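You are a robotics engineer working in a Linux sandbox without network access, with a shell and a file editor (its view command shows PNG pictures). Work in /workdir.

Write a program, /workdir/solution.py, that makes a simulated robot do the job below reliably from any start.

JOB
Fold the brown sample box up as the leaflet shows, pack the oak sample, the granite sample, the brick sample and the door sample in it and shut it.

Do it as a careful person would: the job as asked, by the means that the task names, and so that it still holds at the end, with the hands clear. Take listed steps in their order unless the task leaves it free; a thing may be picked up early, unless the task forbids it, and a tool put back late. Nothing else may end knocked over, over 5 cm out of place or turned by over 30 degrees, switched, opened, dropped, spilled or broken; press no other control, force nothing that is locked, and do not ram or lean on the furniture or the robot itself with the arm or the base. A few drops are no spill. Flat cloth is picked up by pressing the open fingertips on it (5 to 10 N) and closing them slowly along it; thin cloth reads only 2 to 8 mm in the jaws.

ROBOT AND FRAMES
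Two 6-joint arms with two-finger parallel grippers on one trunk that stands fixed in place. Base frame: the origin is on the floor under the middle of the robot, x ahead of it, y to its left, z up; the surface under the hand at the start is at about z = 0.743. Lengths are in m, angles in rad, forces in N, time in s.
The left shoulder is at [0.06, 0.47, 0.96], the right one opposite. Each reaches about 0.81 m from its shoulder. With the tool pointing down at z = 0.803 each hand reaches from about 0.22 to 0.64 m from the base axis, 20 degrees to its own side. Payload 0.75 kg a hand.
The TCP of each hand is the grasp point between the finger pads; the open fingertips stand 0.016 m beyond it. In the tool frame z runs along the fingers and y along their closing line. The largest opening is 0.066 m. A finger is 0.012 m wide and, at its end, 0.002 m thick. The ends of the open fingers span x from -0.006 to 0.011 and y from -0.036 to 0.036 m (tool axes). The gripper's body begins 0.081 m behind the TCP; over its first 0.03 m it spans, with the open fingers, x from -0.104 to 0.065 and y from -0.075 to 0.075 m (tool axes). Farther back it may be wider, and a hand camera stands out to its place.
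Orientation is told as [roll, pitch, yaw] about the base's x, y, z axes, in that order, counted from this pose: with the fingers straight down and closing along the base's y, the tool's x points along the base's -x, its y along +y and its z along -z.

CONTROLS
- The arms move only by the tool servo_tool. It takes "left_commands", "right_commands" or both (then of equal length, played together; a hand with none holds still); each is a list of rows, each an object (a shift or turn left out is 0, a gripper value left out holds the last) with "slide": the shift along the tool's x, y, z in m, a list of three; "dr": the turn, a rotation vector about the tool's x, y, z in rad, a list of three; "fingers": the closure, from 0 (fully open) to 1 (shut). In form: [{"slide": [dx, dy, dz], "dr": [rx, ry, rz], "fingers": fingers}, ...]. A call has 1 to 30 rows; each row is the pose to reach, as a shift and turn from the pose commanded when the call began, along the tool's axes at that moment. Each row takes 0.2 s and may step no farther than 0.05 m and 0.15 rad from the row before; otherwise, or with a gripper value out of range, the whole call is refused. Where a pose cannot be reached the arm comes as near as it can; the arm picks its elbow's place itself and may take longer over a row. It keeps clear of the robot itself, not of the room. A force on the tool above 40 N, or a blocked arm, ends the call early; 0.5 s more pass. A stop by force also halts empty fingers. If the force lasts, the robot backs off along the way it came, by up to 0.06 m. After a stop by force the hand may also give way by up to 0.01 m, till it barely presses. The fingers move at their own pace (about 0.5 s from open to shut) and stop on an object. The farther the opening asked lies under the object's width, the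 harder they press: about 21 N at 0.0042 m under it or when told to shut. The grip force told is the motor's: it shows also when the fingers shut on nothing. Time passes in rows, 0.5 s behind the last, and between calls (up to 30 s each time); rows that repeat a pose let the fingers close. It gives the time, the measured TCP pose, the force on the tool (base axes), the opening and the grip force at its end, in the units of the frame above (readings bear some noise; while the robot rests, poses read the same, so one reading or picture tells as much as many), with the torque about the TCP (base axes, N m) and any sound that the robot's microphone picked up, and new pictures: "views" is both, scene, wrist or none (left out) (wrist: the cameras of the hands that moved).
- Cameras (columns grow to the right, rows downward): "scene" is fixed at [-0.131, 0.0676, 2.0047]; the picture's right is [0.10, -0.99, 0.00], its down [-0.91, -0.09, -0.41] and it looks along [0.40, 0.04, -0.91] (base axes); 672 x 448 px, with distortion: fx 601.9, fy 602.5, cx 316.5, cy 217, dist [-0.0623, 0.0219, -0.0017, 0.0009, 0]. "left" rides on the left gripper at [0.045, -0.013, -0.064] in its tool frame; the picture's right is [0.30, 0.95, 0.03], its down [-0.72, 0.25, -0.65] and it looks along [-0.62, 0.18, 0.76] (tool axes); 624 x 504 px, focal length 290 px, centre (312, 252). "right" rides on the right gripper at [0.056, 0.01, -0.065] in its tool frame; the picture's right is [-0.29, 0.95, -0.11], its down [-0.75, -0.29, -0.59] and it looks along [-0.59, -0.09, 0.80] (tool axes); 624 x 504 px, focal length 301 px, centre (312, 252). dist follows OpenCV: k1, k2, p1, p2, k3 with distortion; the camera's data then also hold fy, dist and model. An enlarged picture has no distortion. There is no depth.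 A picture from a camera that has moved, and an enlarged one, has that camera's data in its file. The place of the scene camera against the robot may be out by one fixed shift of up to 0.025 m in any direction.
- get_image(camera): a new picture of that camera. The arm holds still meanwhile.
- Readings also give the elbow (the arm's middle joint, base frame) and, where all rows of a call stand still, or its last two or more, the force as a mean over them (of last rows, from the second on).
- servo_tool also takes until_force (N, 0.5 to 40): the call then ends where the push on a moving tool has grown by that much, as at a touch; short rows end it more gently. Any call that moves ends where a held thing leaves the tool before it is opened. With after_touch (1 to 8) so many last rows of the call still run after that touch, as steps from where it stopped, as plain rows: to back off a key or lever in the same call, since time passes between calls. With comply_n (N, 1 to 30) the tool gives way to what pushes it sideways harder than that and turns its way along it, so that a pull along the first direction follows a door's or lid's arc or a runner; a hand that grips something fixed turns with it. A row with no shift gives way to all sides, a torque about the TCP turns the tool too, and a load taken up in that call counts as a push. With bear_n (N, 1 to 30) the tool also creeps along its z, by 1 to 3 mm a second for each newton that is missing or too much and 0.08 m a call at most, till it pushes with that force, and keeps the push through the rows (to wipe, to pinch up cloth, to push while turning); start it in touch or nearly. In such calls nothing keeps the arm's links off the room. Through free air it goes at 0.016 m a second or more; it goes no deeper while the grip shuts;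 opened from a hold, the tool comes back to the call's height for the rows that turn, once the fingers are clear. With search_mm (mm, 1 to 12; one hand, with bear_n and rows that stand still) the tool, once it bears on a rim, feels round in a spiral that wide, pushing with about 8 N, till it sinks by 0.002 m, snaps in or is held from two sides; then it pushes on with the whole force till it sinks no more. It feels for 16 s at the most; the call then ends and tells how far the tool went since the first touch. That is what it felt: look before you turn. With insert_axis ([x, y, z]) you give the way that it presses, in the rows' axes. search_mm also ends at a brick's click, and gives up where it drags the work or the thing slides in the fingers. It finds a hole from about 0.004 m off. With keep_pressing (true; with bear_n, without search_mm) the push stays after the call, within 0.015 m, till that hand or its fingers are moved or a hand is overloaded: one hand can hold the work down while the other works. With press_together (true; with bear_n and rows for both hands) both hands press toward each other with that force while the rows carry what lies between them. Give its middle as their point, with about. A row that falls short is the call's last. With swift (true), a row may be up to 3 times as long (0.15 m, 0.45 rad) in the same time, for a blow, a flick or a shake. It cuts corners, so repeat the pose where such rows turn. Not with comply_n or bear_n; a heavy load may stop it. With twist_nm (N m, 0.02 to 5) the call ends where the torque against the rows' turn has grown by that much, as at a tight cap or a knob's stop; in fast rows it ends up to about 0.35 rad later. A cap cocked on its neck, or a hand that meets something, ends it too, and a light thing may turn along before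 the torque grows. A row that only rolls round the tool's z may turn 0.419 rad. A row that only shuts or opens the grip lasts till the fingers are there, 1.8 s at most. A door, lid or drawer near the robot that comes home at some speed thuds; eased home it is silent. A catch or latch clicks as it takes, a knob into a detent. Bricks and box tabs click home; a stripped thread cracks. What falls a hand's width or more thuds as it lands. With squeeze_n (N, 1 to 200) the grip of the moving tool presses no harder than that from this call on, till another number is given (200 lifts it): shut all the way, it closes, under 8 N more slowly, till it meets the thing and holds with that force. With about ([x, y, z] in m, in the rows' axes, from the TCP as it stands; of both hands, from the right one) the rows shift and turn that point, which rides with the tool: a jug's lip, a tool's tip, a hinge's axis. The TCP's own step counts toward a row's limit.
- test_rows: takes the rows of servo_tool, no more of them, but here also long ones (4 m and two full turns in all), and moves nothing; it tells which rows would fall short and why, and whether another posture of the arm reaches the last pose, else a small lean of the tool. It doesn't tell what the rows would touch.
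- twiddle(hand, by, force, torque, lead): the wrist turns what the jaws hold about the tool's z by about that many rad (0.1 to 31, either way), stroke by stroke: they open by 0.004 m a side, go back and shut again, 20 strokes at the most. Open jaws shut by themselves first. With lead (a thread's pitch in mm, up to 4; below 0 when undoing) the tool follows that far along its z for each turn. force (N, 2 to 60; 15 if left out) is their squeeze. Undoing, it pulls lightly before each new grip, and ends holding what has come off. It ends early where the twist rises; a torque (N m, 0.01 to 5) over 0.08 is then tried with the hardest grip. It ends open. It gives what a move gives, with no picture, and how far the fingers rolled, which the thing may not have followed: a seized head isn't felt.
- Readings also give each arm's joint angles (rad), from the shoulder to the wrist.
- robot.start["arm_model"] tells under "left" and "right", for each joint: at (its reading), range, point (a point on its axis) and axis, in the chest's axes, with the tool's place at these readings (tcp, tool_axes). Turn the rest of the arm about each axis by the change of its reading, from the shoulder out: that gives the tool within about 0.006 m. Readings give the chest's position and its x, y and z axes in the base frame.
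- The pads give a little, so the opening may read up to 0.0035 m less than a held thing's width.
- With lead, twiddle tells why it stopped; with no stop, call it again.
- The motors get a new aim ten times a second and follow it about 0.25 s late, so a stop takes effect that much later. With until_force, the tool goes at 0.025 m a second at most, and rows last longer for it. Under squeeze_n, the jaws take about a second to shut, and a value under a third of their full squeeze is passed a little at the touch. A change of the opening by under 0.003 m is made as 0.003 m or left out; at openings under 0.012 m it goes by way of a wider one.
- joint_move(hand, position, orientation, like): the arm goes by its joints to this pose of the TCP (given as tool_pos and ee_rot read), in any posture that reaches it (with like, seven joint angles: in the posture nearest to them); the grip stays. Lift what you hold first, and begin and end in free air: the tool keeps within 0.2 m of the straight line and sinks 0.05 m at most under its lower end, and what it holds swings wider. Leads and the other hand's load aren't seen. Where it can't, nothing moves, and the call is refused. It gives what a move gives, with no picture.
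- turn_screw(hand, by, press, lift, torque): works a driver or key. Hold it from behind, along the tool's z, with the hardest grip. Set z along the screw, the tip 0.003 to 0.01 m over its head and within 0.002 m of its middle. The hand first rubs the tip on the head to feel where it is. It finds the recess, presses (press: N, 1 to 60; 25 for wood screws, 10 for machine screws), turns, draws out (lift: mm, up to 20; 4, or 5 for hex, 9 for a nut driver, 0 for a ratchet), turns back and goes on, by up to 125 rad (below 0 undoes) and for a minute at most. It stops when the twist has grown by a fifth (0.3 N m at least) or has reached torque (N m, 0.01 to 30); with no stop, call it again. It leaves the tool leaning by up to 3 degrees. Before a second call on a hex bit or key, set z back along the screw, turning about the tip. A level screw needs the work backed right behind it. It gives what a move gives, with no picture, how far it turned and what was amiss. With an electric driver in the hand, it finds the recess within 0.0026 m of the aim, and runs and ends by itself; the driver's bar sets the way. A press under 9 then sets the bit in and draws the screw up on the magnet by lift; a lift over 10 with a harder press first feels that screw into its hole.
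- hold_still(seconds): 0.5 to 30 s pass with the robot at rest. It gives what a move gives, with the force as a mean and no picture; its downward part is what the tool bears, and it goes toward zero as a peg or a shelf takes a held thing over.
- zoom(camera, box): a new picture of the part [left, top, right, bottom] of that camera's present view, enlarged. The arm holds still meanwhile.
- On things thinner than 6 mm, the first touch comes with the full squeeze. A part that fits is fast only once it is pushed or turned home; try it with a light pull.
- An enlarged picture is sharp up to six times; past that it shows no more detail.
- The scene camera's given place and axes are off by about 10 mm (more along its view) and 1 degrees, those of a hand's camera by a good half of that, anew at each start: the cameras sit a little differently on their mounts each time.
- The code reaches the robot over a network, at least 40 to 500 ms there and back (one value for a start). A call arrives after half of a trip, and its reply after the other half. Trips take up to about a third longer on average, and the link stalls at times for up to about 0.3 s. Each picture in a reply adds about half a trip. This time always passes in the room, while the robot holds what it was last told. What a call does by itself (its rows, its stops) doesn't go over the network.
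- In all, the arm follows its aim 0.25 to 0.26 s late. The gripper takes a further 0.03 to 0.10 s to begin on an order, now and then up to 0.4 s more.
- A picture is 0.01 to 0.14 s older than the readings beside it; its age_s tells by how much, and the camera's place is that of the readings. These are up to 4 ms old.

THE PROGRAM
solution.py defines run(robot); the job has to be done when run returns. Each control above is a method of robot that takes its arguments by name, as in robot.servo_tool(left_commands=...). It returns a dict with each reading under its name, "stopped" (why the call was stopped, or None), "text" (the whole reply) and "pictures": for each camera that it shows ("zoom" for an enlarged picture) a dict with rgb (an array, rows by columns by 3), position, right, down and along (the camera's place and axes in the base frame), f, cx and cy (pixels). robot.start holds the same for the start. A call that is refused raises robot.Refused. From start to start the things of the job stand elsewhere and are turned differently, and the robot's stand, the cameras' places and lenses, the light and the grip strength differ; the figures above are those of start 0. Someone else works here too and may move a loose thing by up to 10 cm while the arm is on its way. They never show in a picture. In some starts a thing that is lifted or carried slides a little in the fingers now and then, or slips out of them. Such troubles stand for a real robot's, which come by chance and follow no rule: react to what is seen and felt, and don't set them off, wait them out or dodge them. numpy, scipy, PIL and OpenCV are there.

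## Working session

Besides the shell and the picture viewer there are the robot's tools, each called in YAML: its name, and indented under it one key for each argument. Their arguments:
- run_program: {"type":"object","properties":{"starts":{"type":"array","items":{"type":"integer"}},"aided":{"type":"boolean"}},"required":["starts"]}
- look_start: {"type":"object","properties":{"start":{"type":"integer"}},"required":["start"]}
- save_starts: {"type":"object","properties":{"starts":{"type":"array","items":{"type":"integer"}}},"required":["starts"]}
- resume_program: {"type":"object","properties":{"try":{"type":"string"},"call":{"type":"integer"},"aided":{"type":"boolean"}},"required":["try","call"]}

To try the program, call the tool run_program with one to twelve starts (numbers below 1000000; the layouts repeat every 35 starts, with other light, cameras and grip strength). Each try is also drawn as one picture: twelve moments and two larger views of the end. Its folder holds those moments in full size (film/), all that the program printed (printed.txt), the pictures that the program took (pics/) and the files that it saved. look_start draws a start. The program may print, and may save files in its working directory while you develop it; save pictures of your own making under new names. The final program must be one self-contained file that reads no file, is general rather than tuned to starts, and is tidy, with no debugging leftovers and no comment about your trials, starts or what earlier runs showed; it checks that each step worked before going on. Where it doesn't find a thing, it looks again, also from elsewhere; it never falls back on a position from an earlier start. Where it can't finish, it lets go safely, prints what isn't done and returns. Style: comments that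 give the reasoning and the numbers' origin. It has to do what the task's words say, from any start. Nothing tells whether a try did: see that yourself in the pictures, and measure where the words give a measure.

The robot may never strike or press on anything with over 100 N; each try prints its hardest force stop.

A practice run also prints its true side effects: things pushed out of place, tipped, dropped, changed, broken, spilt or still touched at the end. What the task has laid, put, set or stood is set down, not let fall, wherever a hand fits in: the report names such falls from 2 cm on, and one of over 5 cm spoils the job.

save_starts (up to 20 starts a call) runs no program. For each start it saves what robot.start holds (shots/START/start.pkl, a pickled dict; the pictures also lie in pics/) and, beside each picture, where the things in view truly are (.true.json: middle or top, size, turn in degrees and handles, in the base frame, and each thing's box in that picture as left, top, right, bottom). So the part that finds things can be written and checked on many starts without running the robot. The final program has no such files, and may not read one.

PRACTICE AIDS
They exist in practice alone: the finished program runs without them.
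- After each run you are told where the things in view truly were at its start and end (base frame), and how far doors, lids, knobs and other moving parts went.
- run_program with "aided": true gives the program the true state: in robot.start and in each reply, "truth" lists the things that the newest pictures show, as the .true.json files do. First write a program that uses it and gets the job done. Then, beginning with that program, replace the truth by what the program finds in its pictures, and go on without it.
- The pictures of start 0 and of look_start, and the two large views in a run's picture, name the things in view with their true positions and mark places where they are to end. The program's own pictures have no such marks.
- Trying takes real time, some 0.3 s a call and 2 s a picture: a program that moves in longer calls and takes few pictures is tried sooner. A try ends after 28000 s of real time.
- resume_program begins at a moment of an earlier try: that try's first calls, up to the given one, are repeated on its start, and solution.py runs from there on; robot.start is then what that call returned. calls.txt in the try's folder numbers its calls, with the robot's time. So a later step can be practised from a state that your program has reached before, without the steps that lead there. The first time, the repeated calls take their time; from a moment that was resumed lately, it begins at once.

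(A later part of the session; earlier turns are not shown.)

```bash
cd /workdir && cat dev/prim.py
```

```text
from bot1 import *
from box import *
d2r=np.radians
def pol(r,a,off=0): a=d2r(a); return np.array([r*np.cos(a)+off*np.sin(a),r*np.sin(a)-off*np.cos(a)])
def ht(H,p,a,w=0,s=0,lean=0,flip=1):
    """tool in hinge frame H: point p (u,n mm) is w mm outward of the tool's middle; the hand lies in direction a (deg; 90 upright)"""
    back=np.array([np.cos(d2r(a)),0,np.sin(d2r(a))]); out=np.array([back[2],0,-back[0]])
    return H@tool(np.array([p[0],s,p[1]])-w*out,-(back*np.cos(d2r(lean))+Y*np.sin(d2r(lean))),flip*out)
BODY=np.array([(x,y,z) for x in (-22,22) for y in (-75,75) for z in (-88,-115)]+[(65,y,-80) for y in (-25,25)]+[(-104,y,z) for y in (-22,22) for z in (-125,-150)])/1e3
def solve(b,h,Ts):
    Q=[ik(h,inv(b.cal[h][1])@T@pose(p=-TIP)) for T in Ts]
    return None if any(q is None for q in Q) else np.array(Q)
def cost(b,h,Ts,z0):
    Q=solve(b,h,Ts)
    if Q is None or (Q<LO+.1).any() or (Q>HI-.1).any() or np.abs(np.diff(Q,axis=0)).max(initial=0)>2: return 1e9
    P=np.concatenate([app(T,BODY) for T in Ts])
    if P[:,2].min()<z0+.008 or ((P[:,0]<.175)&(P[:,2]<.84)).any(): return 1e9
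    return max(0,.25-Q[:,4].min())*20+.1*abs(Q[0,5])
def choose(b,h,gen,z0):
    o=sorted((cost(b,h,gen(dict(lean=l,flip=f)),z0)+abs(l)/10,l,f) for l in range(-24,25,3) for f in (1,-1))
    if o[0][1]: print('choose',np.round(o[0],2))
    assert o[0][0]<1e8
    return dict(lean=o[0][1],flip=o[0][2])
def up(T,d): return pose(p=[0,0,d/1e3])@T
def transit(b,h,T,z):
    A=b.aim(h)
    if A[2,3]<z: b.move(h,up(A,1e3*(z-A[2,3])))
    if b.lost: b.hop(h,b.aim(h)); b.lost=False
    G=up(T,max(0,1e3*(z-T[2,3]))); q1=ik(h,inv(b.cal[h][1])@G@pose(p=-TIP))-b.cal[h][0]; q0=b.q[h]; A=b.aim(h)
    n=int(max(np.abs(q1-q0)[[0,1,2,3,4,5]].sum()/0.13,np.linalg.norm(A[:3,3]-G[:3,3])/0.025))+1
    b.follow(h,[pose(b.true(h,q0+(q1-q0)*k/n)[:3,:3],A[:3,3]+(G[:3,3]-A[:3,3])*k/n) for k in range(1,n+1)])
    b.move(h,T)
class Job:
    def __init__(s,robot):
        s.b,s.B=start11(robot); s.z=s.B[2,3]; s.ang={}; s.h='left'
        if s.b.r['t']<.5: s.b.hop('right',tool([330,-300,950])); s.b.hop('left',tool([380,200,900]))
        elif s.b.at('left')[2,3]>s.z+.07: s.b.hop('left',up(s.b.at('left'),15))
        s.see([0,0,0],'start',130)
    def see(s,p,tag='',w=70,wrist=True):
        if wrist: s.ang.update(angles(s.b.pic(s.h)))
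        r=s.b.peek(app(s.B,p),w,tag); s.ang.update(angles(r))
        T={''.join(w[0] for w in o['name'].split()[3:]):o for o in r['truth'] if 'now' in o}; B=tbox(r,s.z); num=den=0
        for n,o in T.items():
            if n in ('rs','ls','fw','bw','l','wt','iw'):
                a=-B[:3,:3]@crease(n)[:3,1]; num+=np.cross(a,o['axis'])[2]; den+=1
        s.B=B@pose(rot(Z,num/max(den,1)))
    def st(s,H,k):
        b=s.b; T=inv(H)@b.at(s.h); o=b.r['left_opening']/2*k['flip']; i_,o_=app(T,[0,-o,0])*1e3,app(T,[0,o,0])*1e3
        return 'in %.1f,%.1f out %.1f,%.1f op %.1f'%(i_[0],i_[2]-1.5,o_[0],o_[2]+1.5,abs(o)*2e3)
    def lift(s,n,top=28,sq=11,fz=18,sv=0,gap=4,a1=140,pull=True):
        b,h=s.b,s.h; H=hinge(s.B,s.ang,n); W=WIDTH[n]; P=(inv(s.B)@H)[:3,3]; op=min(66,W+12); tilt=np.degrees(3.4/W)
        g=lambda k:[ht(H,(W+gap,-1.5),90-tilt,op/2,sv,0,k['flip'])]+[ht(H,pol(W-10,a),a,0,sv,**k) for a in np.linspace(90,a1,12)]
        k=choose(b,h,g,s.z); T0=g(k)[0]; f=k['flip']; ax=-H[:3,1]; b.follow(h,[b.aim(h)],grip=1-op/66,squeeze_n=sq)
        tip=lambda side,T=None:app(b.at(h) if T is None else T,[0,side*f*b.r['left_opening']/2,0])
        transit(b,h,up(T0,20),s.z+.09); b.move(h,up(T0,6),step=.005); b.settle(h,.0015)
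        b.push(h,[0,0,-fz]); b.follow(h,[T0],ff=0,vmax=.007); log=[s.st(H,k)]; zt=tip(1)[2]
        b.follow(h,[T0@pose(p=[0,f*d/1e3,0]) for d in (1,3,4,4,4)],grip=1,ff=0); o=b.r['left_opening']; log.append(s.st(H,k))
        p=tip(1); T=pose(p=p-tip(1,T0))@T0; p*=1e3
        if o*1e3<W-2:
            o2=W+6; T1=about(p,ax,-2)@T; sh=pose(p=[0,-f*(o2/1e3-o)/2,0]); d=tilt-np.degrees(3/o2-(.003-(tip(-1)[2]-zt))/o); T=about(p,ax,d)@T@sh
            b.push(h,[0,0,-fz],[0,f*o/2,0]); b.follow(h,[T1,T1,T1@sh,T1@sh,T1@sh,T],grip=[1,1-o2/66],ff=0)
            b.push(h,[0,0,-fz]); b.follow(h,[T]*6,grip=[1-o2/66]*2+[1],ff=0); o=b.r['left_opening']; log.append(s.st(H,k))
        b.push(h,[0,0,-fz],[0,-f*o/2,0]); p=tip(-1,T)*1e3; R=lambda a:about(p,ax,a)@T
        while ik(h,inv(b.cal[h][1])@R(top)@pose(p=-TIP))[4]<.2 or abs(ik(h,inv(b.cal[h][1])@R(top)@pose(p=-TIP))[3])>1.2: top-=1
        def free(T):
            b.push(h,[0,0,-6],[0,-f*o/2,0]); b.follow(h,[T],ff=0,vmax=.015); o1=b.r['left_opening']; o3=min(.066,o1+.007)
            b.follow(h,[T,T]+[T@pose(p=[0,f*(o3-o)/2*x,0]) for x in (.5,1,1)],grip=[1-x/.066 for x in (o1,o1,(o1+o3)/2,o3)],ff=0); return pose(p=[0,f*(o3-o)/2,0])
        b.follow(h,[R(a) for a in np.linspace(2,top,12)]+[R(top)]*8+[R(a) for a in np.linspace(top,8,5)],ff=0); log.append(s.st(H,k)); assert b.r['left_opening']>.035,log
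        sh=free(R(8)); T=about(p,H[:3,0],-k['lean'])@R(1)
        b.move(h,T@sh,turn=.04,ff=0); b.push(h,[0,0,-fz],[0,-f*o/2,0]); b.follow(h,[T@sh]*2+[T]*4,grip=1,ff=0,vmax=.01); log.append(s.st(H,k))
        b.follow(h,[R(a) for a in np.linspace(2,45,16)]+[R(45)]*10+[R(a) for a in np.linspace(45,18,6)],ff=0); log.append(s.st(H,k))
        free(R(18)); b.push(h,[0,0,0]); b.follow(h,[b.aim(h),up(b.aim(h),10)],vmax=.015); print(top,*log,sep=' | '); s.see(P,'rest',wrist=False)
        if not pull: return
        H=pose(p=Z*(zt-s.z))@hinge(s.B,s.ang,n)
        th=s.ang[n]+(s.ang.get('iw',0)*.88 if n=='wt' else 0); depth=14; aa=np.linspace(th,90,20); ws=3+depth/np.tan(d2r(aa))
        Ts=[ht(H,pol(W,a,1.5)-[0,depth],90,w/2,sv,**k) for a,w in zip(aa,ws)]
        b.move(h,Ts[0],step=.005); b.follow(h,Ts[:1]*3+Ts+Ts[-1:]*2,grip=list(1-np.r_[ws[0]+8,ws[0]+2,ws[0],ws-3]/66),squeeze_n=200); print(s.st(H,k)); s.see(P,'pulled',wrist=False)
        s.held=H,k,W-depth,P,sv
    def over(s,a1=140,top=140,fz=4,hold=20):
        b,h=s.b,s.h; H,k,r,P,sv=s.held; Ts=[ht(H,pol(r,a),a,0,sv,**k) for a in np.linspace(90,a1,18)]
        b.push(h,[0,0,-fz],lock=False); b.follow(h,Ts); s.see(P,'turned',wrist=False)
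        if top>a1:
            w=13; T=lambda a:ht(H,pol(r,a,1.5),min(a1,max(a,90)),w/2,sv,**k)
            b.follow(h,[ht(H,pol(r,a),a1,0,sv,**k) for a in (a1+4,a1+8)])
            b.follow(h,[T(a1+8)]*3+[T(a) for a in np.linspace(a1+10,top,6)]+[T(top)]*hold,grip=1-w/66); s.see(P,'pressed',wrist=False)
            b.push(h,[0,0,0],lock=False); b.follow(h,[T(a) for a in np.linspace(top,100,16)])
        else: b.follow(h,Ts[-1:]*hold+Ts[::-1]+[ht(H,pol(r,80),85,0,sv,**k)]); b.push(h,[0,0,0],lock=False)
        b.follow(h,[b.aim(h)]*2,grip=.4); b.move(h,up(b.aim(h),40)); s.see(P,'rest')
    def drag(s,p,yaw,at=(0,0),fz=4):
        b,h=s.b,s.h; G=pose(rot(Z,d2r(yaw)),[*p,s.z]); L=tool([*at,3]); b.follow(h,[b.aim(h)],grip=0,squeeze_n=11)
        transit(b,h,up(s.B@L,8),s.z+.09); b.push(h,[0,0,-fz]); b.follow(h,[s.B@L],ff=0,vmax=.007); b.move(h,G@L,step=.012,turn=.06)
        b.push(h,[0,0,0]); b.follow(h,[G@L,up(G@L,10),up(G@L,40)],vmax=.015); s.see([0,0,0],'dragged',130)
    def ear(s,n,top=155,r=33,depth=14,fz=2,hold=15):
        b,h=s.b,s.h; H=hinge(s.B,s.ang,n); th=s.ang.get(n,0); sg=np.sign(H[2,1]); P=(inv(s.B)@H)[:3,3]
        T=lambda a,f:H@pose(rot(Y,-d2r(a)))@tool([r,sg*(25-depth),0],-sg*Y,f*Z)
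        f=min((1,-1),key=lambda f:cost(b,h,[T(a,f) for a in np.linspace(th,top,12)],s.z)); b.follow(h,[b.aim(h)],grip=.6)
        transit(b,h,up(T(th,f),30),s.z+.09); b.move(h,T(th,f),step=.008); b.settle(h,.002); b.follow(h,[b.aim(h)]*3,grip=1); b.push(h,[0,0,-fz],lock=False)
        b.follow(h,[T(a,f) for a in np.linspace(th,90,16)]); s.see(P,'half '+n,wrist=False)
        b.follow(h,[T(a,f) for a in np.linspace(95,top,12)]+[T(top,f)]*hold); s.see(P,'turned',wrist=False)
        b.push(h,[0,0,0],lock=False); b.follow(h,[T(a,f) for a in np.linspace(top,105,9)]); b.follow(h,[b.aim(h)]*2,grip=.5); b.move(h,up(b.aim(h),40)); s.see(P,'rest')
    def carry(s,n,p,yaw,sv=0,depth=20):
        b,h=s.b,s.h; H=hinge(s.B,s.ang,n); th=s.ang[n]; G=pose(rot(Z,d2r(yaw)),[*p,s.z])@inv(s.B)
        g=lambda k:[M@ht(H,pol(WIDTH[n]-depth,th),th+5,0,sv,**k) for M in (np.eye(4),G)]
        A,B=g(choose(b,h,g,s.z)); b.follow(h,[b.aim(h)],grip=.5); transit(b,h,up(A,35),s.z+.09); b.move(h,A,step=.008); b.follow(h,[A]*3,grip=1)
        b.move(h,B,step=.012,turn=.06); b.follow(h,[B]*2,grip=.5); b.move(h,up(B,45)); s.see([0,0,0],'carried',130)
    def wall(s,a1=142,a2=160):
        b,h=s.b,s.h; H,k,r,P,sv=s.held; B=s.B.copy(); P=[0,-.09,.03]
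        T=lambda fw,ab:ht(hinge(B,dict(fw=fw,wt=(ab-fw)/2),'iw'),pol(r,(ab-fw)/2),(ab-fw)/2,0,sv,**k)
        T=lambda fw,ab:ht(hinge(B,dict(fw=fw,wt=ab-fw-10),'iw'),pol(r,10),10,0,sv,**k); f0=s.ang['fw']; a0=f0+s.ang['wt']+s.ang['iw']
        b.push(h,[0,0,-2],lock=False); b.follow(h,[T(f0,a) for a in np.linspace(a0,a1,8)]); s.see(P,'curled',wrist=False)
        for j in range(3): b.follow(h,[T(f0+(92-f0)*x,a1+(a2-a1)*x) for x in np.linspace(j/3,(j+1)/3,8)]); s.see(P,'raised',wrist=False)
        b.follow(h,[T(92,a2)]*20); s.see(P,'raised',wrist=False)
        b.push(h,[0,0,0],lock=False); b.follow(h,[T(92-37*x,a2-25*x) for x in np.linspace(0,1,10)]); b.follow(h,[b.aim(h)]*2,grip=.4); b.move(h,b.aim(h)@pose(p=[0,0,-.03])); s.see(P,'rest')
    def roll(s,rho=40):
        b,h=s.b,s.h; B=s.B.copy(); P=[0,-.09,.03]; f0=s.ang['fw']; a0=f0+s.ang['wt']+s.ang['iw']
        def T(fw,ab,t,slack,k):
            wt=np.interp(ab-fw,[0,150,180],[0,10,70]); F=frames(dict(fw=fw,wt=wt,iw=ab-fw-wt)); p=app(F['iw'],[0,-.1435-rho/1e3,0])*1e3; c=app(F['wt'],[0,-.1435,0] if wt<15 else [0,-.1365,0])*1e3
            z=np.array([0,np.sin(d2r(t)),-np.cos(d2r(t))]); out=np.array([0,z[2],-z[1]]); w=min(66,(c-p)@out+slack)
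            return B@tool(p+out*w/2,z,k['flip']*out),1-w/66
        K=[(f0,a0-10,15,25),(f0+10,172,15,10),(75,200,8,4),(88,230,0,1),(90,268,0,0)]
        S=[[a+(np.array(c)-a)*x for x in np.linspace(0,1,13)[1:]] for a,c in zip(np.array(K),K[1:])]
        k=choose(b,h,lambda k:[T(*x,k)[0] for x in K],s.z); T0,g=T(*K[0],k); b.follow(h,[b.aim(h)],grip=g); transit(b,h,T0,s.z+.12); b.settle(h,.002)
        for seg in S:
            Ts,gs=zip(*[T(*x,k) for x in seg]); r=b.follow(h,list(Ts),grip=list(gs)); print([l for l in r['text'].split('\n') if 'sound' in l or 'click' in l]); s.see(P,'roll')
        r=b.follow(h,[b.aim(h)]*4,grip=1,squeeze_n=8); print([l for l in r['text'].split('\n') if 'sound' in l or 'click' in l]); s.see(P,'pinched')
        b.push(h,[0,0,-20],lock=False); r=b.follow(h,[up(b.aim(h),-4)]*3,vmax=.007); print([l for l in r['text'].split('\n') if 'sound' in l or 'click' in l]); s.see(P,'pressed'); b.push(h,[0,0,0],lock=False); b.follow(h,[up(b.aim(h),4)],vmax=.01)
        b.follow(h,[b.aim(h)]*3,grip=.6); s.see(P,'open'); b.move(h,up(b.aim(h),70)); s.see(P,'rest')
    def grab(s,n,depth=14,sv=0):
        b,h=s.b,s.h; H=hinge(s.B,s.ang,n); th=s.ang[n]; r=WIDTH[n]-depth
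        g=lambda k:[ht(H,pol(r+30,th),th,0,sv,**k),ht(H,pol(r,th),th,0,sv,**k)]
        k=choose(b,h,g,s.z); A,B=g(k); b.follow(h,[b.aim(h)],grip=.5); transit(b,h,A,s.z+.11); b.move(h,B,step=.008); b.follow(h,[B]*3,grip=1,squeeze_n=200)
        s.held=H,k,r,(inv(s.B)@H)[:3,3],sv
    def rear(s,t0,t1,fz=18,sq=14):
        b,h=s.b,s.h; H=hinge(s.B,s.ang,'fw'); th=s.ang['fw']; P=[0,-.09,.02]
        a=(66+4-1.5-62*np.cos(d2r(th-t0)))/np.cos(d2r(t0)); a_true=a-4
        T=lambda t,w,k,z=0:ht(H,(-a,1.5+z),90+t,-w/2,0,**k)
        k=choose(b,h,lambda k:[T(t,60,k) for t in np.linspace(t0,t1,8)],s.z); f=k['flip']
        b.follow(h,[b.aim(h)],grip=0,squeeze_n=sq); out=pose(p=H[:3,0]*.018)
        transit(b,h,out@T(t0,66,k,30),s.z+.11); b.move(h,out@T(t0,66,k,4),step=.008); b.settle(h,.0015); b.move(h,T(t0,66,k,4),step=.004)
        b.push(h,[0,0,-fz],[0,-f*.033,0]); b.follow(h,[T(t0,66,k)],ff=0,vmax=.007); log=[s.st(H,k)]
        ts=np.linspace(t0,t1,20); ths=np.minimum(91,ts+np.degrees(np.arcsin(np.clip(np.sin(d2r(th-t0))+a_true/62*(np.sin(d2r(ts))-np.sin(d2r(t0))),0,1))))
        ws=a_true*np.cos(d2r(ts))+62*np.cos(d2r(ths-ts))+1.5; n=min(20,(ths<91).sum()+1); ts,ws=ts[:n],ws[:n]; print(np.round(ths[n-1]),ts[-1],ws[-1])
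        Ts=[T(t,w-2,k) for t,w in zip(ts,ws)]; g=list(1-(ws-7)/66)
        b.follow(h,Ts[:1]*4,grip=g[0],ff=0); log.append(s.st(H,k))
        b.follow(h,Ts+Ts[-1:]*20,grip=g,ff=0); log.append(s.st(H,k)); s.see(P,'held',wrist=False)
        b.push(h,[0,0,-6],[0,-f*.033,0]); b.follow(h,Ts[:n//2:-1],ff=0,vmax=.015); t=ts[n//2]; b.follow(h,[T(t,66,k)]*2,grip=0,ff=0)
        b.push(h,[0,0,0]); b.follow(h,[T(t,66,k),T(t,66,k,5)],vmax=.015); b.move(h,pose(p=H[:3,0]*.005)@T(t,66,k,5)@pose(p=[0,0,-.09])); print(*log,sep=' | '); s.see(P,'rest')
    def roll2(s,sq=6):
        b,h=s.b,s.h; B=s.B.copy(); P=[0,-.09,.03]; f0=s.ang['fw']; wt=s.ang['wt']; a0=f0+wt+s.ang['iw']
        def T(fw,ab,k,d=10,t=None):
            F=frames(dict(fw=fw,wt=wt,iw=ab-fw-wt)); p=app(F['iw'],[0,-.169,.0015])*1e3; t=ab-180 if t is None else t
            z=np.array([0,-np.sin(d2r(t)),-np.cos(d2r(t))]); out=np.array([0,z[2],-z[1]])
            return B@tool(p+z*d,z,k['flip']*out)
        K=[(f0,a0),(f0+5,f0+5+112),(70,182),(92,200),(92,230)]
        k=choose(b,h,lambda k:[T(*x,k) for x in K],s.z); b.follow(h,[b.aim(h)],grip=0,squeeze_n=sq); transit(b,h,T(*K[0],k,-15),s.z+.13); b.settle(h,.0015); b.move(h,T(*K[0],k),step=.005); b.follow(h,[b.aim(h)]*6,grip=1); s.see(P,'gripped')
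        for a,c in zip(np.array(K),K[1:]):
            b.follow(h,[T(*(a+(c-a)*x),k) for x in np.linspace(0,1,10)[1:]]); s.see(P,'roll',wrist=False)
    def sample(s,n):
        return next(o for o in s.b.pic('scene')['truth'] if o['name']==n+' sample')
    def shift(s,h,n,p,yaw,dz=0):
        b=s.b; o=s.sample(n); c=np.array([*o['centre'][:2],s.z+.005]); ya=o['yaw']
        def T(c,ya):
            az=np.degrees(np.arctan2(c[1]-SH[h][1],c[0]-SH[h][0])); ya=(ya-az+90)%180-90+az
            return tool(np.array(c)*1e3,-Z,rot(Z,d2r(ya))@Y)
        A,B=T(c,ya),T([*p,s.z+.005+dz],yaw); b.follow(h,[b.aim(h)],grip=0); transit(b,h,up(A,40),s.z+.12); b.move(h,A,step=.008); b.settle(h,.002); b.follow(h,[A]*4,grip=1,squeeze_n=200); print(b.r[h+'_opening'])
        transit(b,h,up(B,20),s.z+.12); b.move(h,B,step=.005); b.follow(h,[B]*3,grip=0); b.move(h,up(B,100))
    def wall2(s,rel=70):
        b,h=s.b,s.h; H,k,r,P,sv=s.held; B=s.B.copy(); P=[0,-.09,.03]
        T=lambda fw,rel:ht(hinge(B,dict(fw=fw,wt=4),'iw'),pol(r,rel),rel,0,sv,**k); a0=s.ang['iw']
        for j in range(3): b.follow(h,[T(94*x,a0+(rel-a0)*x) for x in np.linspace(j/3,(j+1)/3,8)]); s.see(P,'raised',wrist=False)
        b.follow(h,[T(94,rel)]*20); s.see(P,'raised',wrist=False)
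        b.follow(h,[T(94-40*x,rel) for x in np.linspace(0,1,10)]); b.follow(h,[b.aim(h)]*2,grip=.4); b.move(h,b.aim(h)@pose(p=[0,0,-.03])); s.see(P,'rest')
    def noise(s,r):
        l=[l for l in r['text'].split('\n') if 'sound' in l or 'click' in l or 'heard' in l]
        if l: print(l)
        assert not s.b.lost
    def roll3(s,rho=39):
        b,h=s.b,s.h; B=s.B.copy(); P=[0,-.09,.03]; f0=s.ang['fw']; a0=f0+s.ang['wt']+s.ang['iw']
        def T(fw,ab,t,w,F,k):
            wt=np.interp(ab-fw,[0,150,180],[4,8,70]); p=app(frames(dict(fw=fw,wt=wt,iw=ab-fw-wt))['iw'],[0,-.1435-rho/1e3,0])*1e3
            z=np.array([0,np.sin(d2r(t)),-np.cos(d2r(t))]); out=np.array([0,z[2],-z[1]])
            return B@tool(p+out*w/2,z,k['flip']*out)
        K=np.array([(f0,a0-6,186-a0,30,0),(f0+3,158,22,30,6),(75,178,2,30,12),(95,196,-16,30,12),(93,218,-38,30,10),(92,224,-46,56,4),(91,230,0,36,5),(90,255,0,18,5),(90,268,0,9,5)])
        k=choose(b,h,lambda k:[T(*x,k) for x in K],s.z); T0=T(*K[0],k); b.follow(h,[b.aim(h)],grip=1-30/66,squeeze_n=20); transit(b,h,T0,s.z+.12); b.settle(h,.0015)
        for a,c in zip(K,K[1:]):
            Ts=[];g=[]
            for x in np.linspace(0,1,11)[1:]:
                v=a+(c-a)*x; b.push(h,[0,0,-v[4]],lock=False); Ts+=b.path(h,[T(*v,k)]); g.append(1-v[3]/66)
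            r=b.play({h:Ts},{h:g}); s.see(P,'roll',wrist=False); s.noise(r)
        r=b.follow(h,[b.aim(h)]*4,grip=1); s.see(P,'pinched'); s.noise(r)
        b.push(h,[0,0,-22],lock=False); r=b.follow(h,[up(b.aim(h),-4)]*6,vmax=.007); s.see(P,'pressed'); s.noise(r); b.push(h,[0,0,0],lock=False); b.follow(h,[up(b.aim(h),4)],vmax=.01)
        b.follow(h,[b.aim(h)]*3,grip=.6); s.see(P,'open'); b.move(h,up(b.aim(h),70)); s.see(P,'rest')
    def keys(s,T,K,P,n=10,grip=None,**kw):
        b,h=s.b,s.h
        for a,c in zip(K,K[1:]):
            Ts=[]
            for x in np.linspace(0,1,n+1)[1:]:
                v=np.array(a)+np.subtract(c,a)*x; b.push(h,[0,0,-v[-1]],lock=False); Ts+=b.path(h,[T(*v[:-1])])
            r=b.play({h:Ts},{} if grip is None else {h:grip},**kw); s.see(P,'key',wrist=False); s.noise(r)
    def roll4(s,sq=26):
        b,h=s.b,s.h; H=hinge(s.B,s.ang,'fw'); P=[0,-.09,.03]; f0=s.ang['fw']; a0=f0+s.ang['wt']+s.ang['iw']
        T=lambda fw,a,w,d,k:ht(H,pol(62,min(fw,90))-[max(0,fw-90),0]+pol(-d,a,1.5),a,w/2,0,**k)
        K=[(f0,a0-90,54,12,0),(f0+5,78,54,12,6),(88,98,54,12,18),(100,80,54,12,20),(108,88,54,12,20),(108,120,54,12,14),(108,100,45,34,10),(108,90,25,56,12),(108,90,9,57,12)]
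        k=choose(b,h,lambda k:[T(*x[:4],k) for x in K],s.z); b.follow(h,[b.aim(h)],grip=0,squeeze_n=sq)
        transit(b,h,T(*K[0][:3],-12,k),s.z+.12); b.settle(h,.0015); b.move(h,T(*K[0][:4],k),step=.005); b.follow(h,[b.aim(h)]*4,grip=1); s.see(P,'gripped',wrist=False)
        s.keys(lambda *v:T(*v,k),K[:6],P,grip=1); s.keys(lambda *v:T(*v,k),K[5:],P,grip=1,squeeze_n=14)
        s.keys(lambda *v:T(*v,k),[K[-1],(108,90,9,60,25),(108,90,9,57,0)],P,n=5)
        b.follow(h,[b.aim(h)]*3,grip=.7); s.see(P,'open'); b.move(h,up(b.aim(h),90)); s.see(P,'rest')
    def tip(s,side,n,top,sv,lean,depth=24,hold=15,back=None):
        b,h=s.b,s.h; H=hinge(s.B,s.ang,side); C=hinge(s.B,s.ang,n); th=s.ang[side]; P=(inv(s.B)@C)[:3,3]
        T=lambda a,f,th=90:about(C[:3,3]*1e3,C[:3,1],a)@ht(H,pol(55.5-depth,th),th,0,sv,lean,f)
        c={f:cost(b,h,[T(a,f) for a in np.linspace(0,top,10)],s.z) for f in (1,-1)}; f=min(c,key=lambda f:c[f]+100*(T(0,f)[2,0]>0)); print(c,f)
        b.follow(h,[b.aim(h)],grip=.6); transit(b,h,up(T(0,f,th),35),s.z+.09); b.move(h,T(0,f,th),step=.008); b.follow(h,[T(0,f,th)]*3,grip=1,squeeze_n=200); b.move(h,T(0,f))
        b.follow(h,[T(a,f) for a in np.linspace(0,top,15)]+[T(top,f)]*hold); s.see(P,'tipped',130,wrist=False)
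        b.follow(h,[T(a,f) for a in np.linspace(top,0,15)]); b.follow(h,[b.aim(h)]*2,grip=.6); b.move(h,up(b.aim(h),60)); s.see(P,'rest',130)
    def front(s):
        b,h=s.b,s.h; H=hinge(s.B,s.ang,'fw'); P=[0,-.09,.03]; f0=s.ang['fw']; r=42; L=114.5-r
        w=lambda fw,a:L*np.sin(d2r(a-fw))+3
        T=lambda fw,a,slack,k:ht(H,pol(r,fw,-1.5)+[0,2],a,-w(fw,a)/2,0,**k)
        K=[(f0,f0+32,18),(f0,f0+32,0),(70,85,0),(94,96,-3)]
        k=choose(b,h,lambda k:[T(*x,k) for x in K],s.z); G=lambda fw,a,slack:min(1,1-(w(fw,a)+slack)/66)
        T0=T(*K[0],k); b.follow(h,[b.aim(h)],grip=G(*K[0]),squeeze_n=14); transit(b,h,pose(p=H[:3,:3]@rot(Y,-d2r(f0))@[.0,0,0])@T0@pose(p=[0,0,-.07]),s.z+.13); b.move(h,T0,step=.008)
        for a,c in zip(np.array(K),K[1:]):
            V=[a+(c-a)*x for x in np.linspace(0,1,11)[1:]]; b.follow(h,[T(*v,k) for v in V],grip=[G(*v) for v in V]); s.see(P,'wrench',wrist=False)
        b.follow(h,[b.aim(h)]*15); b.follow(h,[T(a,a,0,k) for a in np.linspace(94,56,10)]); b.follow(h,[b.aim(h)]*2,grip=.7)
        O=lambda fw,ab,rho,a,w,side:ht(H,pol(62,fw)+pol(rho,ab,1.5),a,side*w/2,0,**k)
        b.move(h,O(56,56,34,56,3,1),step=.01); s.see(P,'regrip',wrist=False); b.follow(h,[b.aim(h)]*3,grip=1,squeeze_n=200)
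        def go(K,side,shut=False):
            for a,c in zip(np.array(K),K[1:]):
                Ts=[];g=[]
                for x in np.linspace(0,1,11)[1:]:
                    v=a+(c-a)*x; b.push(h,[0,0,-v[5]],lock=False); Ts+=b.path(h,[O(*v[:5],side)]); g.append(1 if shut else 1-v[4]/66)
                r=b.play({h:Ts},{h:g}); s.see(P,'roll %s'%(c,),wrist=False); s.noise(r)
        go([(56,56,34,56,3,0),(92,100,34,100,3,1),(92,152,34,152,3,2)],1,True)
        go([(92,152,34,152,3,2),(92,165,34,145,28,4),(92,180,34,80,34,4),(92,185,34,80,0,4)],1)
        go([(92,185,34,80,0,4),(92,185,34,100,0,4),(92,190,34,100,48,4),(92,225,34,92,38,5),(90,255,36,90,20,5),(90,268,40,90,9,5)],-1)
        r=b.follow(h,[b.aim(h)]*4,grip=1); s.see(P,'pinched'); s.noise(r)
        b.push(h,[0,0,-22],lock=False); r=b.follow(h,[up(b.aim(h),-4)]*6,vmax=.007); s.see(P,'pressed'); s.noise(r); b.push(h,[0,0,0],lock=False); b.follow(h,[up(b.aim(h),4)],vmax=.01)
        b.follow(h,[b.aim(h)]*3,grip=.6); s.see(P,'open'); b.move(h,up(b.aim(h),70)); s.see(P,'rest')
```

```bash
cd /workdir && cat dev/bot1.py dev/bot0.py dev/vis0.py; cat last.sh mont.py tmp/cal.py tmp/err.py; ls runs | tail -5; ls runs/$(ls runs | tail -1)
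```

```text
from bot0 import *
from vis0 import *
TIP=np.array([0.001,0,0.016])
def sagfric(h,q):
    g=grav(h,q)
    return np.array([0,2.3*g[1],2.1*g[2],0,3*g[4],0])/1e3, np.array([3,4+1.25*abs(g[1]),8.5,3,4,3])/1e3
class Bot1(Bot):
    def __init__(s,robot,cal,name='state'):
        super().__init__(robot); s.cal=cal; s.dir={h:np.zeros(6) for h in SH}; s.trim={h:np.zeros(6) for h in SH}
        f=f'/workdir/tmp/{name}.pkl'
        s.q={h:ik(h,read_pose(s.r,h)) for h in SH}
        if s.r['t']<0.5:
            for h in SH: s.cmd[h]=pose(DOWN,s.cmd[h][:3,3]+[0,0,0.004])
        else:
            import glob
            for f in sorted(glob.glob('/workdir/runs/*/log.pkl'))[::-1]:
                m=[e for e in pickle.load(open(f,'rb')) if -0.01<=s.r['t']-e.get('t',-9)<1.5 and np.abs(np.subtract(e['left_tool_pos'],s.r['left_tool_pos'])).max()<0.005 and e['call']!='start']
                if m: s.cmd=m[-1]['cmd']; s.q,s.dir,s.trim=m[-1]['st']; break
            else: print('NO STATE')
    def keep(s,r,name):
        import copy
        r=super().keep(r,name)
        if name!='start': s.log[-1]['st']=copy.deepcopy((s.q,s.dir,s.trim))
        return r
    def true(s,h,q): return s.cal[h][1]@fk(h,q+s.cal[h][0])@pose(p=TIP)
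    def joints(s,h,T):
        q=ik(h,inv(s.cal[h][1])@T@pose(p=-TIP),s.q[h]+s.cal[h][0]); assert q is not None and (q>LO).all() and (q<HI).all(),(h,T,q)
        return q-s.cal[h][0]
    def at(s,h): return s.true(h,ik(h,read_pose(s.r,h),s.q[h]))
    def aim(s,h): return s.true(h,s.q[h])
    def order(s,h):
        sag,fr=sagfric(h,s.q[h]); return fk(h,s.q[h]-sag+fr*s.dir[h]+s.trim[h])
    def path(s,h,Ts,ff=1):
        out=[]
        for T in Ts:
            q=s.joints(h,T); d=q-s.q[h]; s.dir[h]=np.clip(s.dir[h]+ff*d/0.003,-1,1); s.trim[h]*=np.exp(-np.abs(d)/0.1); s.q[h]=q; out.append(s.order(h))
        return out
    def hop(s,h,T):
        s.q[h]=s.joints(h,T); s.dir[h]*=0; s.trim[h]*=0; return s.jump(h,s.order(h))
    def follow(s,h,Ts,grip=None,ff=1,**kw): return s.play({h:s.path(h,Ts,ff)},{} if grip is None else {h:grip},**kw)
    def move(s,h,T,step=0.025,turn=0.1,hold=0,**kw): return s.follow(h,line(s.aim(h),T,step,turn)+[T]*hold,**kw)
    def settle(s,h,tol=0.001,n=4):
        for k in range(n):
            e=s.at(h)[:3,3]-s.aim(h)[:3,3]
            if np.linalg.norm(e)<tol: break
            d=s.q[h]-ik(h,read_pose(s.r,h),s.q[h])
            for j in range(6):
                if abs(d[j])<0.0015: continue
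                if d[j]*s.dir[h][j]>0.9*abs(d[j]): s.trim[h][j]+=d[j]
                else: s.dir[h][j]=np.sign(d[j]); s.trim[h][j]=0
            s.play({h:[s.order(h)]*2})
        if np.linalg.norm(s.at(h)[:3,3]-s.aim(h)[:3,3])>2*tol: print('settle',k,np.round(1e3*(s.at(h)[:3,3]-s.aim(h)[:3,3]),1))
    def peek(s,p,w=60,tag=''):
        sc=s.scene; u=pix(sc,app(inv(cam_pose(sc)),p)); r=s.zoom('scene',[max(0,u[0]-w),max(0,u[1]-w*2/3),min(672,u[0]+w),min(448,u[1]+w*2/3)]); s.tell(r,tag); return r
    def tell(s,r,tag=''):
        T={o['name'].replace('brown sample box ',''):o for o in r.get('truth',[])}; b=T.get('brown sample box',{})
        print(len(s.log)-1,s.r['t'],tag,b.get('centre'),b.get('yaw'),b.get('tilt'),{''.join(w[0] for w in n.split()):o['now'] for n,o in T.items() if abs(o.get('now',0))>1.9},*[(s.r[h+'_ft_force'],s.r[h+'_opening'],s.r[h+'_grasp_force']) for h in s.show])
    show=['left']
def tool(p,z=-Z,y=Y):
    z=unit(z); y=unit(y-z*np.dot(y,z)); return pose(np.stack([np.cross(y,z),y,z],1),np.array(p)/1e3)
def about(p,axis,deg):
    R=rot(axis,np.radians(deg)); p=np.array(p)/1e3; return pose(R,p-R@p)
CAL11={'left':(np.array([-9.9,13.5,-5.4,68.2,19.5,18.9])/1e3+np.array([0,-.5*7,1.6*3.6,0,0,0])/1e3,pose(rotv(np.array([4.6,-10.9,-13.7])/1e3),np.array([8.4,1.9,-1.7])/1e3)),
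       'right':(np.array([-25,-1.7,-0.5,83,-5,-17.4])/1e3,pose(rot(Z,-0.006),[0,-0.0006,0]))}
B11=pose(np.eye(3),[0.407,0.134,0.731])
def start11(robot):
    b=Bot1(robot,CAL11); b.scene=pickle.load(open('/workdir/shots/11/start.pkl','rb'))['pictures']['scene']; return b,B11
KP=np.array([43,265,227,78,37,10.4])
def push(s,h,F,at=(0,0,0),lock=True):
    """feed a force F (base axes, by the tool on the world) forward"""
    s.F[h]=(np.array(F,float),np.array(at,float))
    if lock: s.dir[h]=np.array([0,1. if F[2]<0 else 0,0,0,0,0]); s.trim[h]*=0
def order(s,h):
    q=s.q[h]; sag,fr=sagfric(h,q); T,P,A=chain(h,q); F,at=s.F[h]; p=app(T,TIP+at)
    tau=np.array([np.cross(p-P[j],F)@A[j] for j in range(6)])
    return fk(h,q-sag+fr*s.dir[h]+s.trim[h]+tau/KP)
Bot1.push=push; Bot1.order=order; Bot1.F={h:(np.zeros(3),np.zeros(3)) for h in SH}
def angles(r): return {''.join(w[0] for w in o['name'].split()[3:]):o['now'] for o in r['truth'] if 'now' in o}
def tbox(r,z=0.731):
    B=truth_box(r); B[2,3]=z; return B
from kin import *
np.set_printoptions(precision=4,suppress=True,linewidth=200)
class Bot:
    lost=False
    def __init__(s,robot):
        s.robot=robot; s.r=robot.start; s.log=[]
        s.cmd={h:read_pose(s.r,h) for h in SH}
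        s.keep(s.r,'start')
    def keep(s,r,name):
        if 'left_tool_pos' in r: s.r=r
        e={k:v for k,v in r.items() if k!='pictures'}; e['call']=name; e['cmd']={h:s.cmd[h].copy() for h in SH}; e['read']={h:read_pose(s.r,h) for h in SH}
        e['pictures']={c:{k:(v if k!='rgb' else cv2.imencode('.png',v)[1]) for k,v in p.items()} for c,p in r.get('pictures',{}).items()}
        s.log.append(e); return r
    def save(s): pickle.dump(s.log,open('log.pkl','wb'))
    def jump(s,h,T):
        r=s.robot.joint_move(hand=h,position=T[:3,3].tolist(),orientation=Rot.from_matrix(T[:3,:3]@DOWN).as_euler('xyz').tolist())
        s.cmd[h]=T.copy(); return s.keep(r,'jump')
    def play(s,paths,grip={},**kw):
        if len(paths)==1:
            (h,p),=paths.items(); P=[]; G=[]; A=s.cmd[h]
            for k,T in enumerate(p):
                l=line(A,T,kw.pop('vmax',0.045) if k==0 else .045,.14); P+=l; A=T
                if h in grip: G+=[grip[h] if np.isscalar(grip[h]) else grip[h][min(k,len(grip[h])-1)]]*len(l)
            paths={h:P}; grip={h:G} if G else {}
        n=max(len(p) for p in paths.values())
        for k in range(0,n,30):
            a={}
            for h,p in paths.items():
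                p=(p+[p[-1]]*(n-len(p)))[k:k+30]; I=inv(s.cmd[h]); rows=[]
                for j,T in enumerate(p):
                    D=I@T; row={'slide':D[:3,3].tolist(),'dr':logv(D[:3,:3]).tolist()}
                    if h in grip: row['fingers']=float(grip[h] if np.isscalar(grip[h]) else grip[h][min(k+j,len(grip[h])-1)])
                    rows.append(row)
                a[h+'_commands']=rows; s.cmd[h]=p[-1].copy()
            r=s.keep(s.robot.servo_tool(**a,**{q:v for q,v in kw.items() if q!='views' or k+30>=n}),'servo')
            if 'held thing left' in (r['stopped'] or ''):
                import re; done=min(n-1,k+int(re.search(r'row (\d+)',r['stopped'])[1])); print('(left the tool)')
                for h in paths: s.cmd[h]=read_pose(r,h)
                return s.play({h:p[done:] for h,p in paths.items()},{h:g[done:] for h,g in grip.items()},**kw)
            if r['stopped'] or 'out of reach' in r['text']:
                print('STOP',r['t'],r['stopped'],[l for l in r['text'].split('\n') if 'reach' in l]); s.lost=True
                for h in paths: s.cmd[h]=read_pose(r,h)
                break
        return r
    def go(s,h,T,step=0.03,turn=0.12,grip=None,hold=0,**kw):
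        return s.play({h:line(s.cmd[h],T,step,turn)+[T]*hold},{} if grip is None else {h:grip},**kw)
    def pic(s,c): return s.keep(s.robot.get_image(camera=c),'pic')
    def zoom(s,c,box): return s.keep(s.robot.zoom(camera=c,box=[int(b) for b in box]),'zoom')
def truth_box(r):
    T={o['name']:o for o in r['truth']}; b=T['brown sample box']; c=np.array(b['centre']); a=np.radians(b['yaw'])
    return pose(rot(Z,a),[c[0],c[1],b['foot_top_z'][0]])
from kin import *
from scipy import ndimage as ndi
HALF=[(0,-196),(36,-196),(38,-199),(69,-199),(71,-196),(91,-196),(94,-143.5),(94,-136.5),(98.3,-136.5),(98.3,-87),(96.5,-81.5),(96.5,-78.3),(100,-78.3),(100,-138.2),(140,-138.2),(150,-118.2),(150,-78.3),(152,-78.3),(152,78.3),(150,78.3),(150,116.8),(140,136.8),(100,136.8),(100,78.3),(96.5,78.3),(97,136.6),(93,136.6),(93,142),(102,143.6),(111.4,149.9),(120.4,160),(130.1,174.5),(139.4,192.8),(139.4,262.8),(93,281.2),(93,288.2),(87.5,288.6),(76,334.4),(0,334.4)]
OUT=np.array(HALF[1:-1]+[(-x,y) for x,y in HALF[-2:0:-1]])/1000
SLOT=[np.array([(a,-77.7),(a,-73.2),(b,-73.2),(b,-77.7)])/1000 for a,b in ((35,71.5),(-71.5,-35))]
def samples(step=0.004):
    P=[];N=[]
    for poly in [OUT]+SLOT:
        for a,b in zip(poly,np.roll(poly,-1,0)):
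            L=np.linalg.norm(b-a); n=max(1,int(L/step)); d=(b-a)/L
            if L<0.003: continue
            for k in range(n): P.append([*(a+(b-a)*(k+.5)/n),0.003]); N.append([d[1],-d[0],0])
    return np.array(P),np.array(N)
SP,SN=samples()
def cam_pose(c):
    R=np.stack([c['right'],c['down'],c['along']],1); U,_,V=np.linalg.svd(R); return pose(U@V,c['position'])
def pix(c,Pc):
    z=np.maximum(Pc[...,2],1e-4); x=Pc[...,0]/z; y=Pc[...,1]/z
    if c.get('dist') is not None:
        k1,k2,p1,p2,k3=c['dist']; r2=np.minimum(x*x+y*y,2); g=1+k1*r2+k2*r2**2+k3*r2**3
        x,y=x*g+2*p1*x*y+p2*(r2+2*x*x),y*g+p1*(r2+2*y*y)+2*p2*x*y
    return np.stack([c['cx']+c['f']*x-.5,c['cy']+c.get('fy',c['f'])*y-.5],-1)
def decode(c):
    c=dict(c); c['rgb']=cv2.imdecode(c['rgb'],1); return c
def chroma(rgb):
    f=cv2.GaussianBlur(rgb.astype(np.float32),(0,0),0.8)+6; return (f[...,0]-f[...,2])/f.sum(-1), f
def fit_flat(c,CB,iters=(40,30,20,12,8,5,4,3)):
    """CB: box->camera"""
    ch,f=chroma(c['rgb']); H,W=ch.shape
    g=f[...,0]-f[...,2]
    m=np.zeros((H,W),np.uint8)
    G=np.stack(np.meshgrid(np.arange(-.09,.09,.005),np.arange(-.18,.3,.005),[.003]),-1).reshape(-1,3)
    u=pix(c,app(CB,G)).astype(int); u=u[(u[:,0]>=0)&(u[:,0]<W)&(u[:,1]>=0)&(u[:,1]<H)]
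    card=np.percentile(ch[u[:,1],u[:,0]],70); lum=np.percentile(f.sum(-1)[u[:,1],u[:,0]],70)
    CB0=CB.copy()
    for R in iters:
        Pc=app(CB,SP); uv=pix(c,Pc); t=pix(c,app(CB,SP+1e-4*np.cross(Z,SN)))-uv; n=pix(c,app(CB,SP+1e-4*SN))-uv
        t/=np.linalg.norm(t,axis=1)[:,None]+1e-12; n-=t*(n*t).sum(1)[:,None]; n/=np.linalg.norm(n,axis=1)[:,None]+1e-12
        ok=(Pc[:,2]>0.03)&(uv[:,0]>3)&(uv[:,0]<W-4)&(uv[:,1]>3)&(uv[:,1]<H-4)
        s=np.arange(-R-2,R+2.01,0.5); q=uv[:,None]+s[None,:,None]*n[:,None]
        pr=ndi.map_coordinates(g,[q[...,1],q[...,0]],order=1,mode='nearest'); pc=ndi.map_coordinates(ch,[q[...,1],q[...,0]],order=1,mode='nearest')
        d=(pr[:,2:-6]-pr[:,6:-2])*(pc[:,:-8]>0.6*card)*(1-0.5*(s[4:-4]/R)**2)
        k=d.argmax(1); i=np.arange(len(k)); ok&=d[i,k]>0.2*card*lum; kk=np.clip(k,1,d.shape[1]-2)
        a,b_,c_=d[i,kk-1],d[i,kk],d[i,kk+1]; off=s[4:-4][kk]+0.5*np.clip(0.5*(a-c_)/(a-2*b_+c_-1e-9),-1,1)
        tgt=(uv+off[:,None]*n)[ok]; nn=n[ok]; P=SP[ok]
        for it in range(6):
            Pc=app(CB,P); u0=pix(c,Pc); r=((tgt-u0)*nn).sum(1)
            D=np.stack([((pix(c,Pc+1e-5*e)-u0)*nn).sum(1)/1e-5 for e in np.eye(3)],1)
            J=np.hstack([D,np.cross(Pc,D)]); w=1/(1+(r/max(0.6,R/6))**2)**2
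            A=J.T@(J*w[:,None])+np.diag([1e4]*3+[1e2]*3); x=np.linalg.solve(A,J.T@(w*r)); CB=pose(rotv(x[3:]),x[:3])@CB
    return CB,dict(n=int((np.abs(r)<1).sum()),m=len(r),sd=np.sqrt(np.diag(np.linalg.inv(A))),tgt=tgt,r=r,A=A)
def draw(c,CB,col=(0,255,0),im=None):
    im=c['rgb'][...,::-1].copy() if im is None else im
    Pc=app(CB,SP)
    for u in pix(c,Pc[Pc[:,2]>0.02]):
        if np.abs(u).max()<5000: cv2.circle(im,(int(round(u[0])),int(round(u[1]))),1,col,-1)
    return im
R=$(ls -d runs/* | tail -1); python3 mont.py tmp/a.png ${1:-4} ${2:-400} $(ls $R/pics/*${3}.png | grep -v /000_)
import sys, cv2, numpy as np
def mont(files,out,cols=2,w=None):
    ims=[cv2.imread(f) if isinstance(f,str) else f for f in files]
    W=w or max(i.shape[1] for i in ims)
    ims=[cv2.resize(i,(W,int(i.shape[0]*W/i.shape[1])),interpolation=cv2.INTER_AREA) for i in ims]
    H=max(i.shape[0] for i in ims)
    o=[]
    for i,f in zip(ims,files):
        c=np.zeros((H,W,3),np.uint8); c[:i.shape[0]]=i
        if isinstance(f,str): cv2.putText(c,f.split('/')[-1][:-4],(3,14),0,0.5,(0,255,255),1)
        o.append(c)
    while len(o)%cols: o.append(np.zeros((H,W,3),np.uint8))
    cv2.imwrite(out,np.vstack([np.hstack(o[k:k+cols]) for k in range(0,len(o),cols)]))
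if __name__=='__main__':
    mont(sys.argv[4:],sys.argv[1],int(sys.argv[2]),int(sys.argv[3]))
import sys; sys.path[:0]=['dev','.']
from vis0 import *
from scipy.optimize import least_squares
np.set_printoptions(precision=1,suppress=True,linewidth=200)
F=pickle.load(open(sys.argv[1]+'/fits.pkl','rb'))
def grav(h,q):
    T,P,A=chain(h,q)
    ms=[(0.79,P[1]+(P[2]-P[1])*0.7,1),(0.73,P[2]+(P[3]-P[2])*0.62,2),(0.115,P[3]+0.047*T[:3,2],4),(0.85,P[3]+0.11*T[:3,2]-0.012*T[:3,0],5)]
    return np.array([sum(np.cross(c-P[j],[0,0,-9.81*m])@A[j] for m,c,l in ms if l>=j) for j in range(6)])
for h in SH:
    D=[f for f in F if f[0]==h and f[4]['n']>100 and f[4]['n']>0.85*f[4]['m']]
    Q=[ik(h,d[1]) for d in D]; G=[grav(h,q) for q in Q]
    def res(x,raw=False):
        o=[]
        for (h_,T,C,Ct,info,cmd),q,g in zip(D,Q,G):
            M=inv(T)@C; P=pose(rotv(x[21:24]),x[18:21])@fk(h,q+x[:6]+x[12:18]*g)@M@pose(rotv(x[9:12]),x[6:9]); E=inv(P)@Ct
            e=np.r_[E[:3,3],logv(E[:3,:3])]
            if raw:
                E2=Ct@inv(M); P2=P@inv(M); o.append(np.r_[(E2[:3,3]-P2[:3,3])*1e3,np.degrees(logv(E2[:3,:3]@P2[:3,:3].T))])
            else: o.append(np.linalg.cholesky(np.linalg.inv(np.linalg.inv(info['A'])+np.diag([0.0005]*3+[0.002]*3)**2)).T@e)
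        return np.array(o) if raw else np.r_[np.ravel(o),x/sig]
    for name,sig in (('off+cam',np.r_[[.05]*6,[.005]*3,[.01]*3,[1e-6]*6,[.0005]*3,1e-6,1e-6,.005]),('+sag',np.r_[[.05]*6,[.005]*3,[.01]*3,[.02]*6,[.0005]*3,1e-6,1e-6,.005]),('+base',np.r_[[.05]*6,[.005]*3,[.01]*3,[.02]*6,[.05]*3,[.05]*3])):
        s=least_squares(res,np.zeros(24),x_scale=sig); r=res(s.x,True); print(h,name,round(s.cost),s.x*1e3,'\n  rms',np.sqrt((r**2).mean(0)))
        if name=='+sag': print(r.T)
import sys; sys.path[:0]=['dev','.']
from vis0 import *; from bot0 import truth_box; from mont import mont
L=pickle.load(open(sys.argv[1]+'/log.pkl','rb')); B=truth_box(L[0]); ims=[]; out=[]
for k,e in enumerate(L):
    for h in ('left','right'):
        if h in e['pictures']:
            c=decode(e['pictures'][h]); C=cam_pose(c); CB,info=fit_flat(c,inv(C)@B)
            Ct=B@inv(CB); T=e['read'][h]; Tt=Ct@inv(C)@T; q=ik(h,T)
            print(k,h[0],info['n'],info['m'],np.round(q,2),'dp',np.round((Tt[:3,3]-T[:3,3])*1e3,1),'dr',np.round(np.degrees(logv(Tt[:3,:3]@T[:3,:3].T)),1),'sd',np.round(info['sd'][:3].max()*1e3,1),'dq',np.round(1e3*(q-ik(h,e['cmd'][h]))))
            ims.append(draw(c,CB,im=draw(c,inv(C)@B,(0,0,255)))); out.append((h,T,C,Ct,info,e['cmd'][h]))
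mont(ims[::3],'tmp/a.png',4,450); pickle.dump(out,open(sys.argv[1]+'/fits.pkl','wb'))
031_start11
032_start11
033_start11
034_start11
035_start11
calls.txt
film
film.png
log.pkl
pics
printed.txt
solution.py
```

View /workdir/start0/pics/000_scene.png

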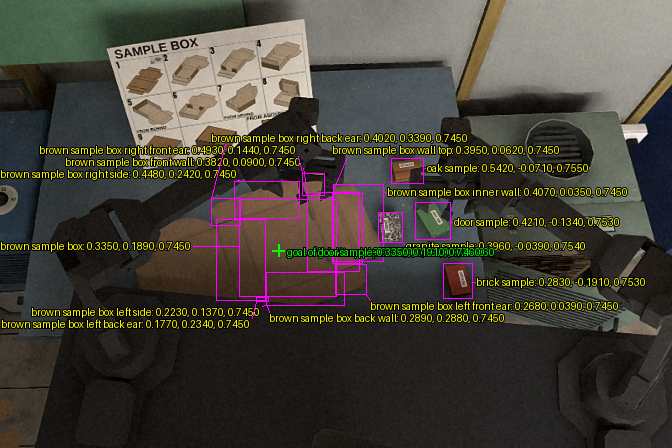

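```bash
cd /workdir && cat tmp/top.py && python3 tmp/top.py
```

```text
import sys; sys.path[:0]=['dev','.']
from vis0 import *; from mont import mont
ims=[]
for i in range(20):
    s=pickle.load(open(f'shots/{i}/start.pkl','rb')); c=s['pictures']['scene']; T=json.load(open(f'shots/{i}/pics/000_scene.true.json'))['things']; z=T[0]['foot_top_z'][0]
    k=300; xs=1.0-np.arange(k)/k; ys=1.0-np.arange(int(1.5*k))/k
    Yg,Xg=np.meshgrid(ys,xs); uv=pix(c,app(inv(cam_pose(c)),np.stack([Xg,Yg,Xg*0+z],-1))).astype(np.float32)
    im=cv2.remap(c['rgb'][...,::-1].copy(),uv[...,0],uv[...,1],cv2.INTER_LINEAR); im=(255*(im/255)**0.7).astype(np.uint8)
    f=lambda p:np.int32(np.stack([(1-p[...,1])*k,(1-p[...,0])*k],-1))
    B=pose(rot(Z,np.radians(T[0]['yaw'])),T[0]['centre']); cv2.polylines(im,[f(app(B,np.c_[OUT,OUT[:,0]*0]))],True,(0,255,0))
    for o in T:
        if o['name'].endswith('sample'): cv2.circle(im,f(np.array(o['centre'])),3,(255,0,255),-1)
    for h,col in (('left',(255,255,0)),('right',(0,0,255))):
        for r in (0.6,0.75): cv2.circle(im,f(SH[h]),int(r*k),col,1)
    cv2.putText(im,str(i),(5,25),0,0.8,(0,255,255),2); ims.append(im)
mont(ims,'tmp/a.png',4,450)
```

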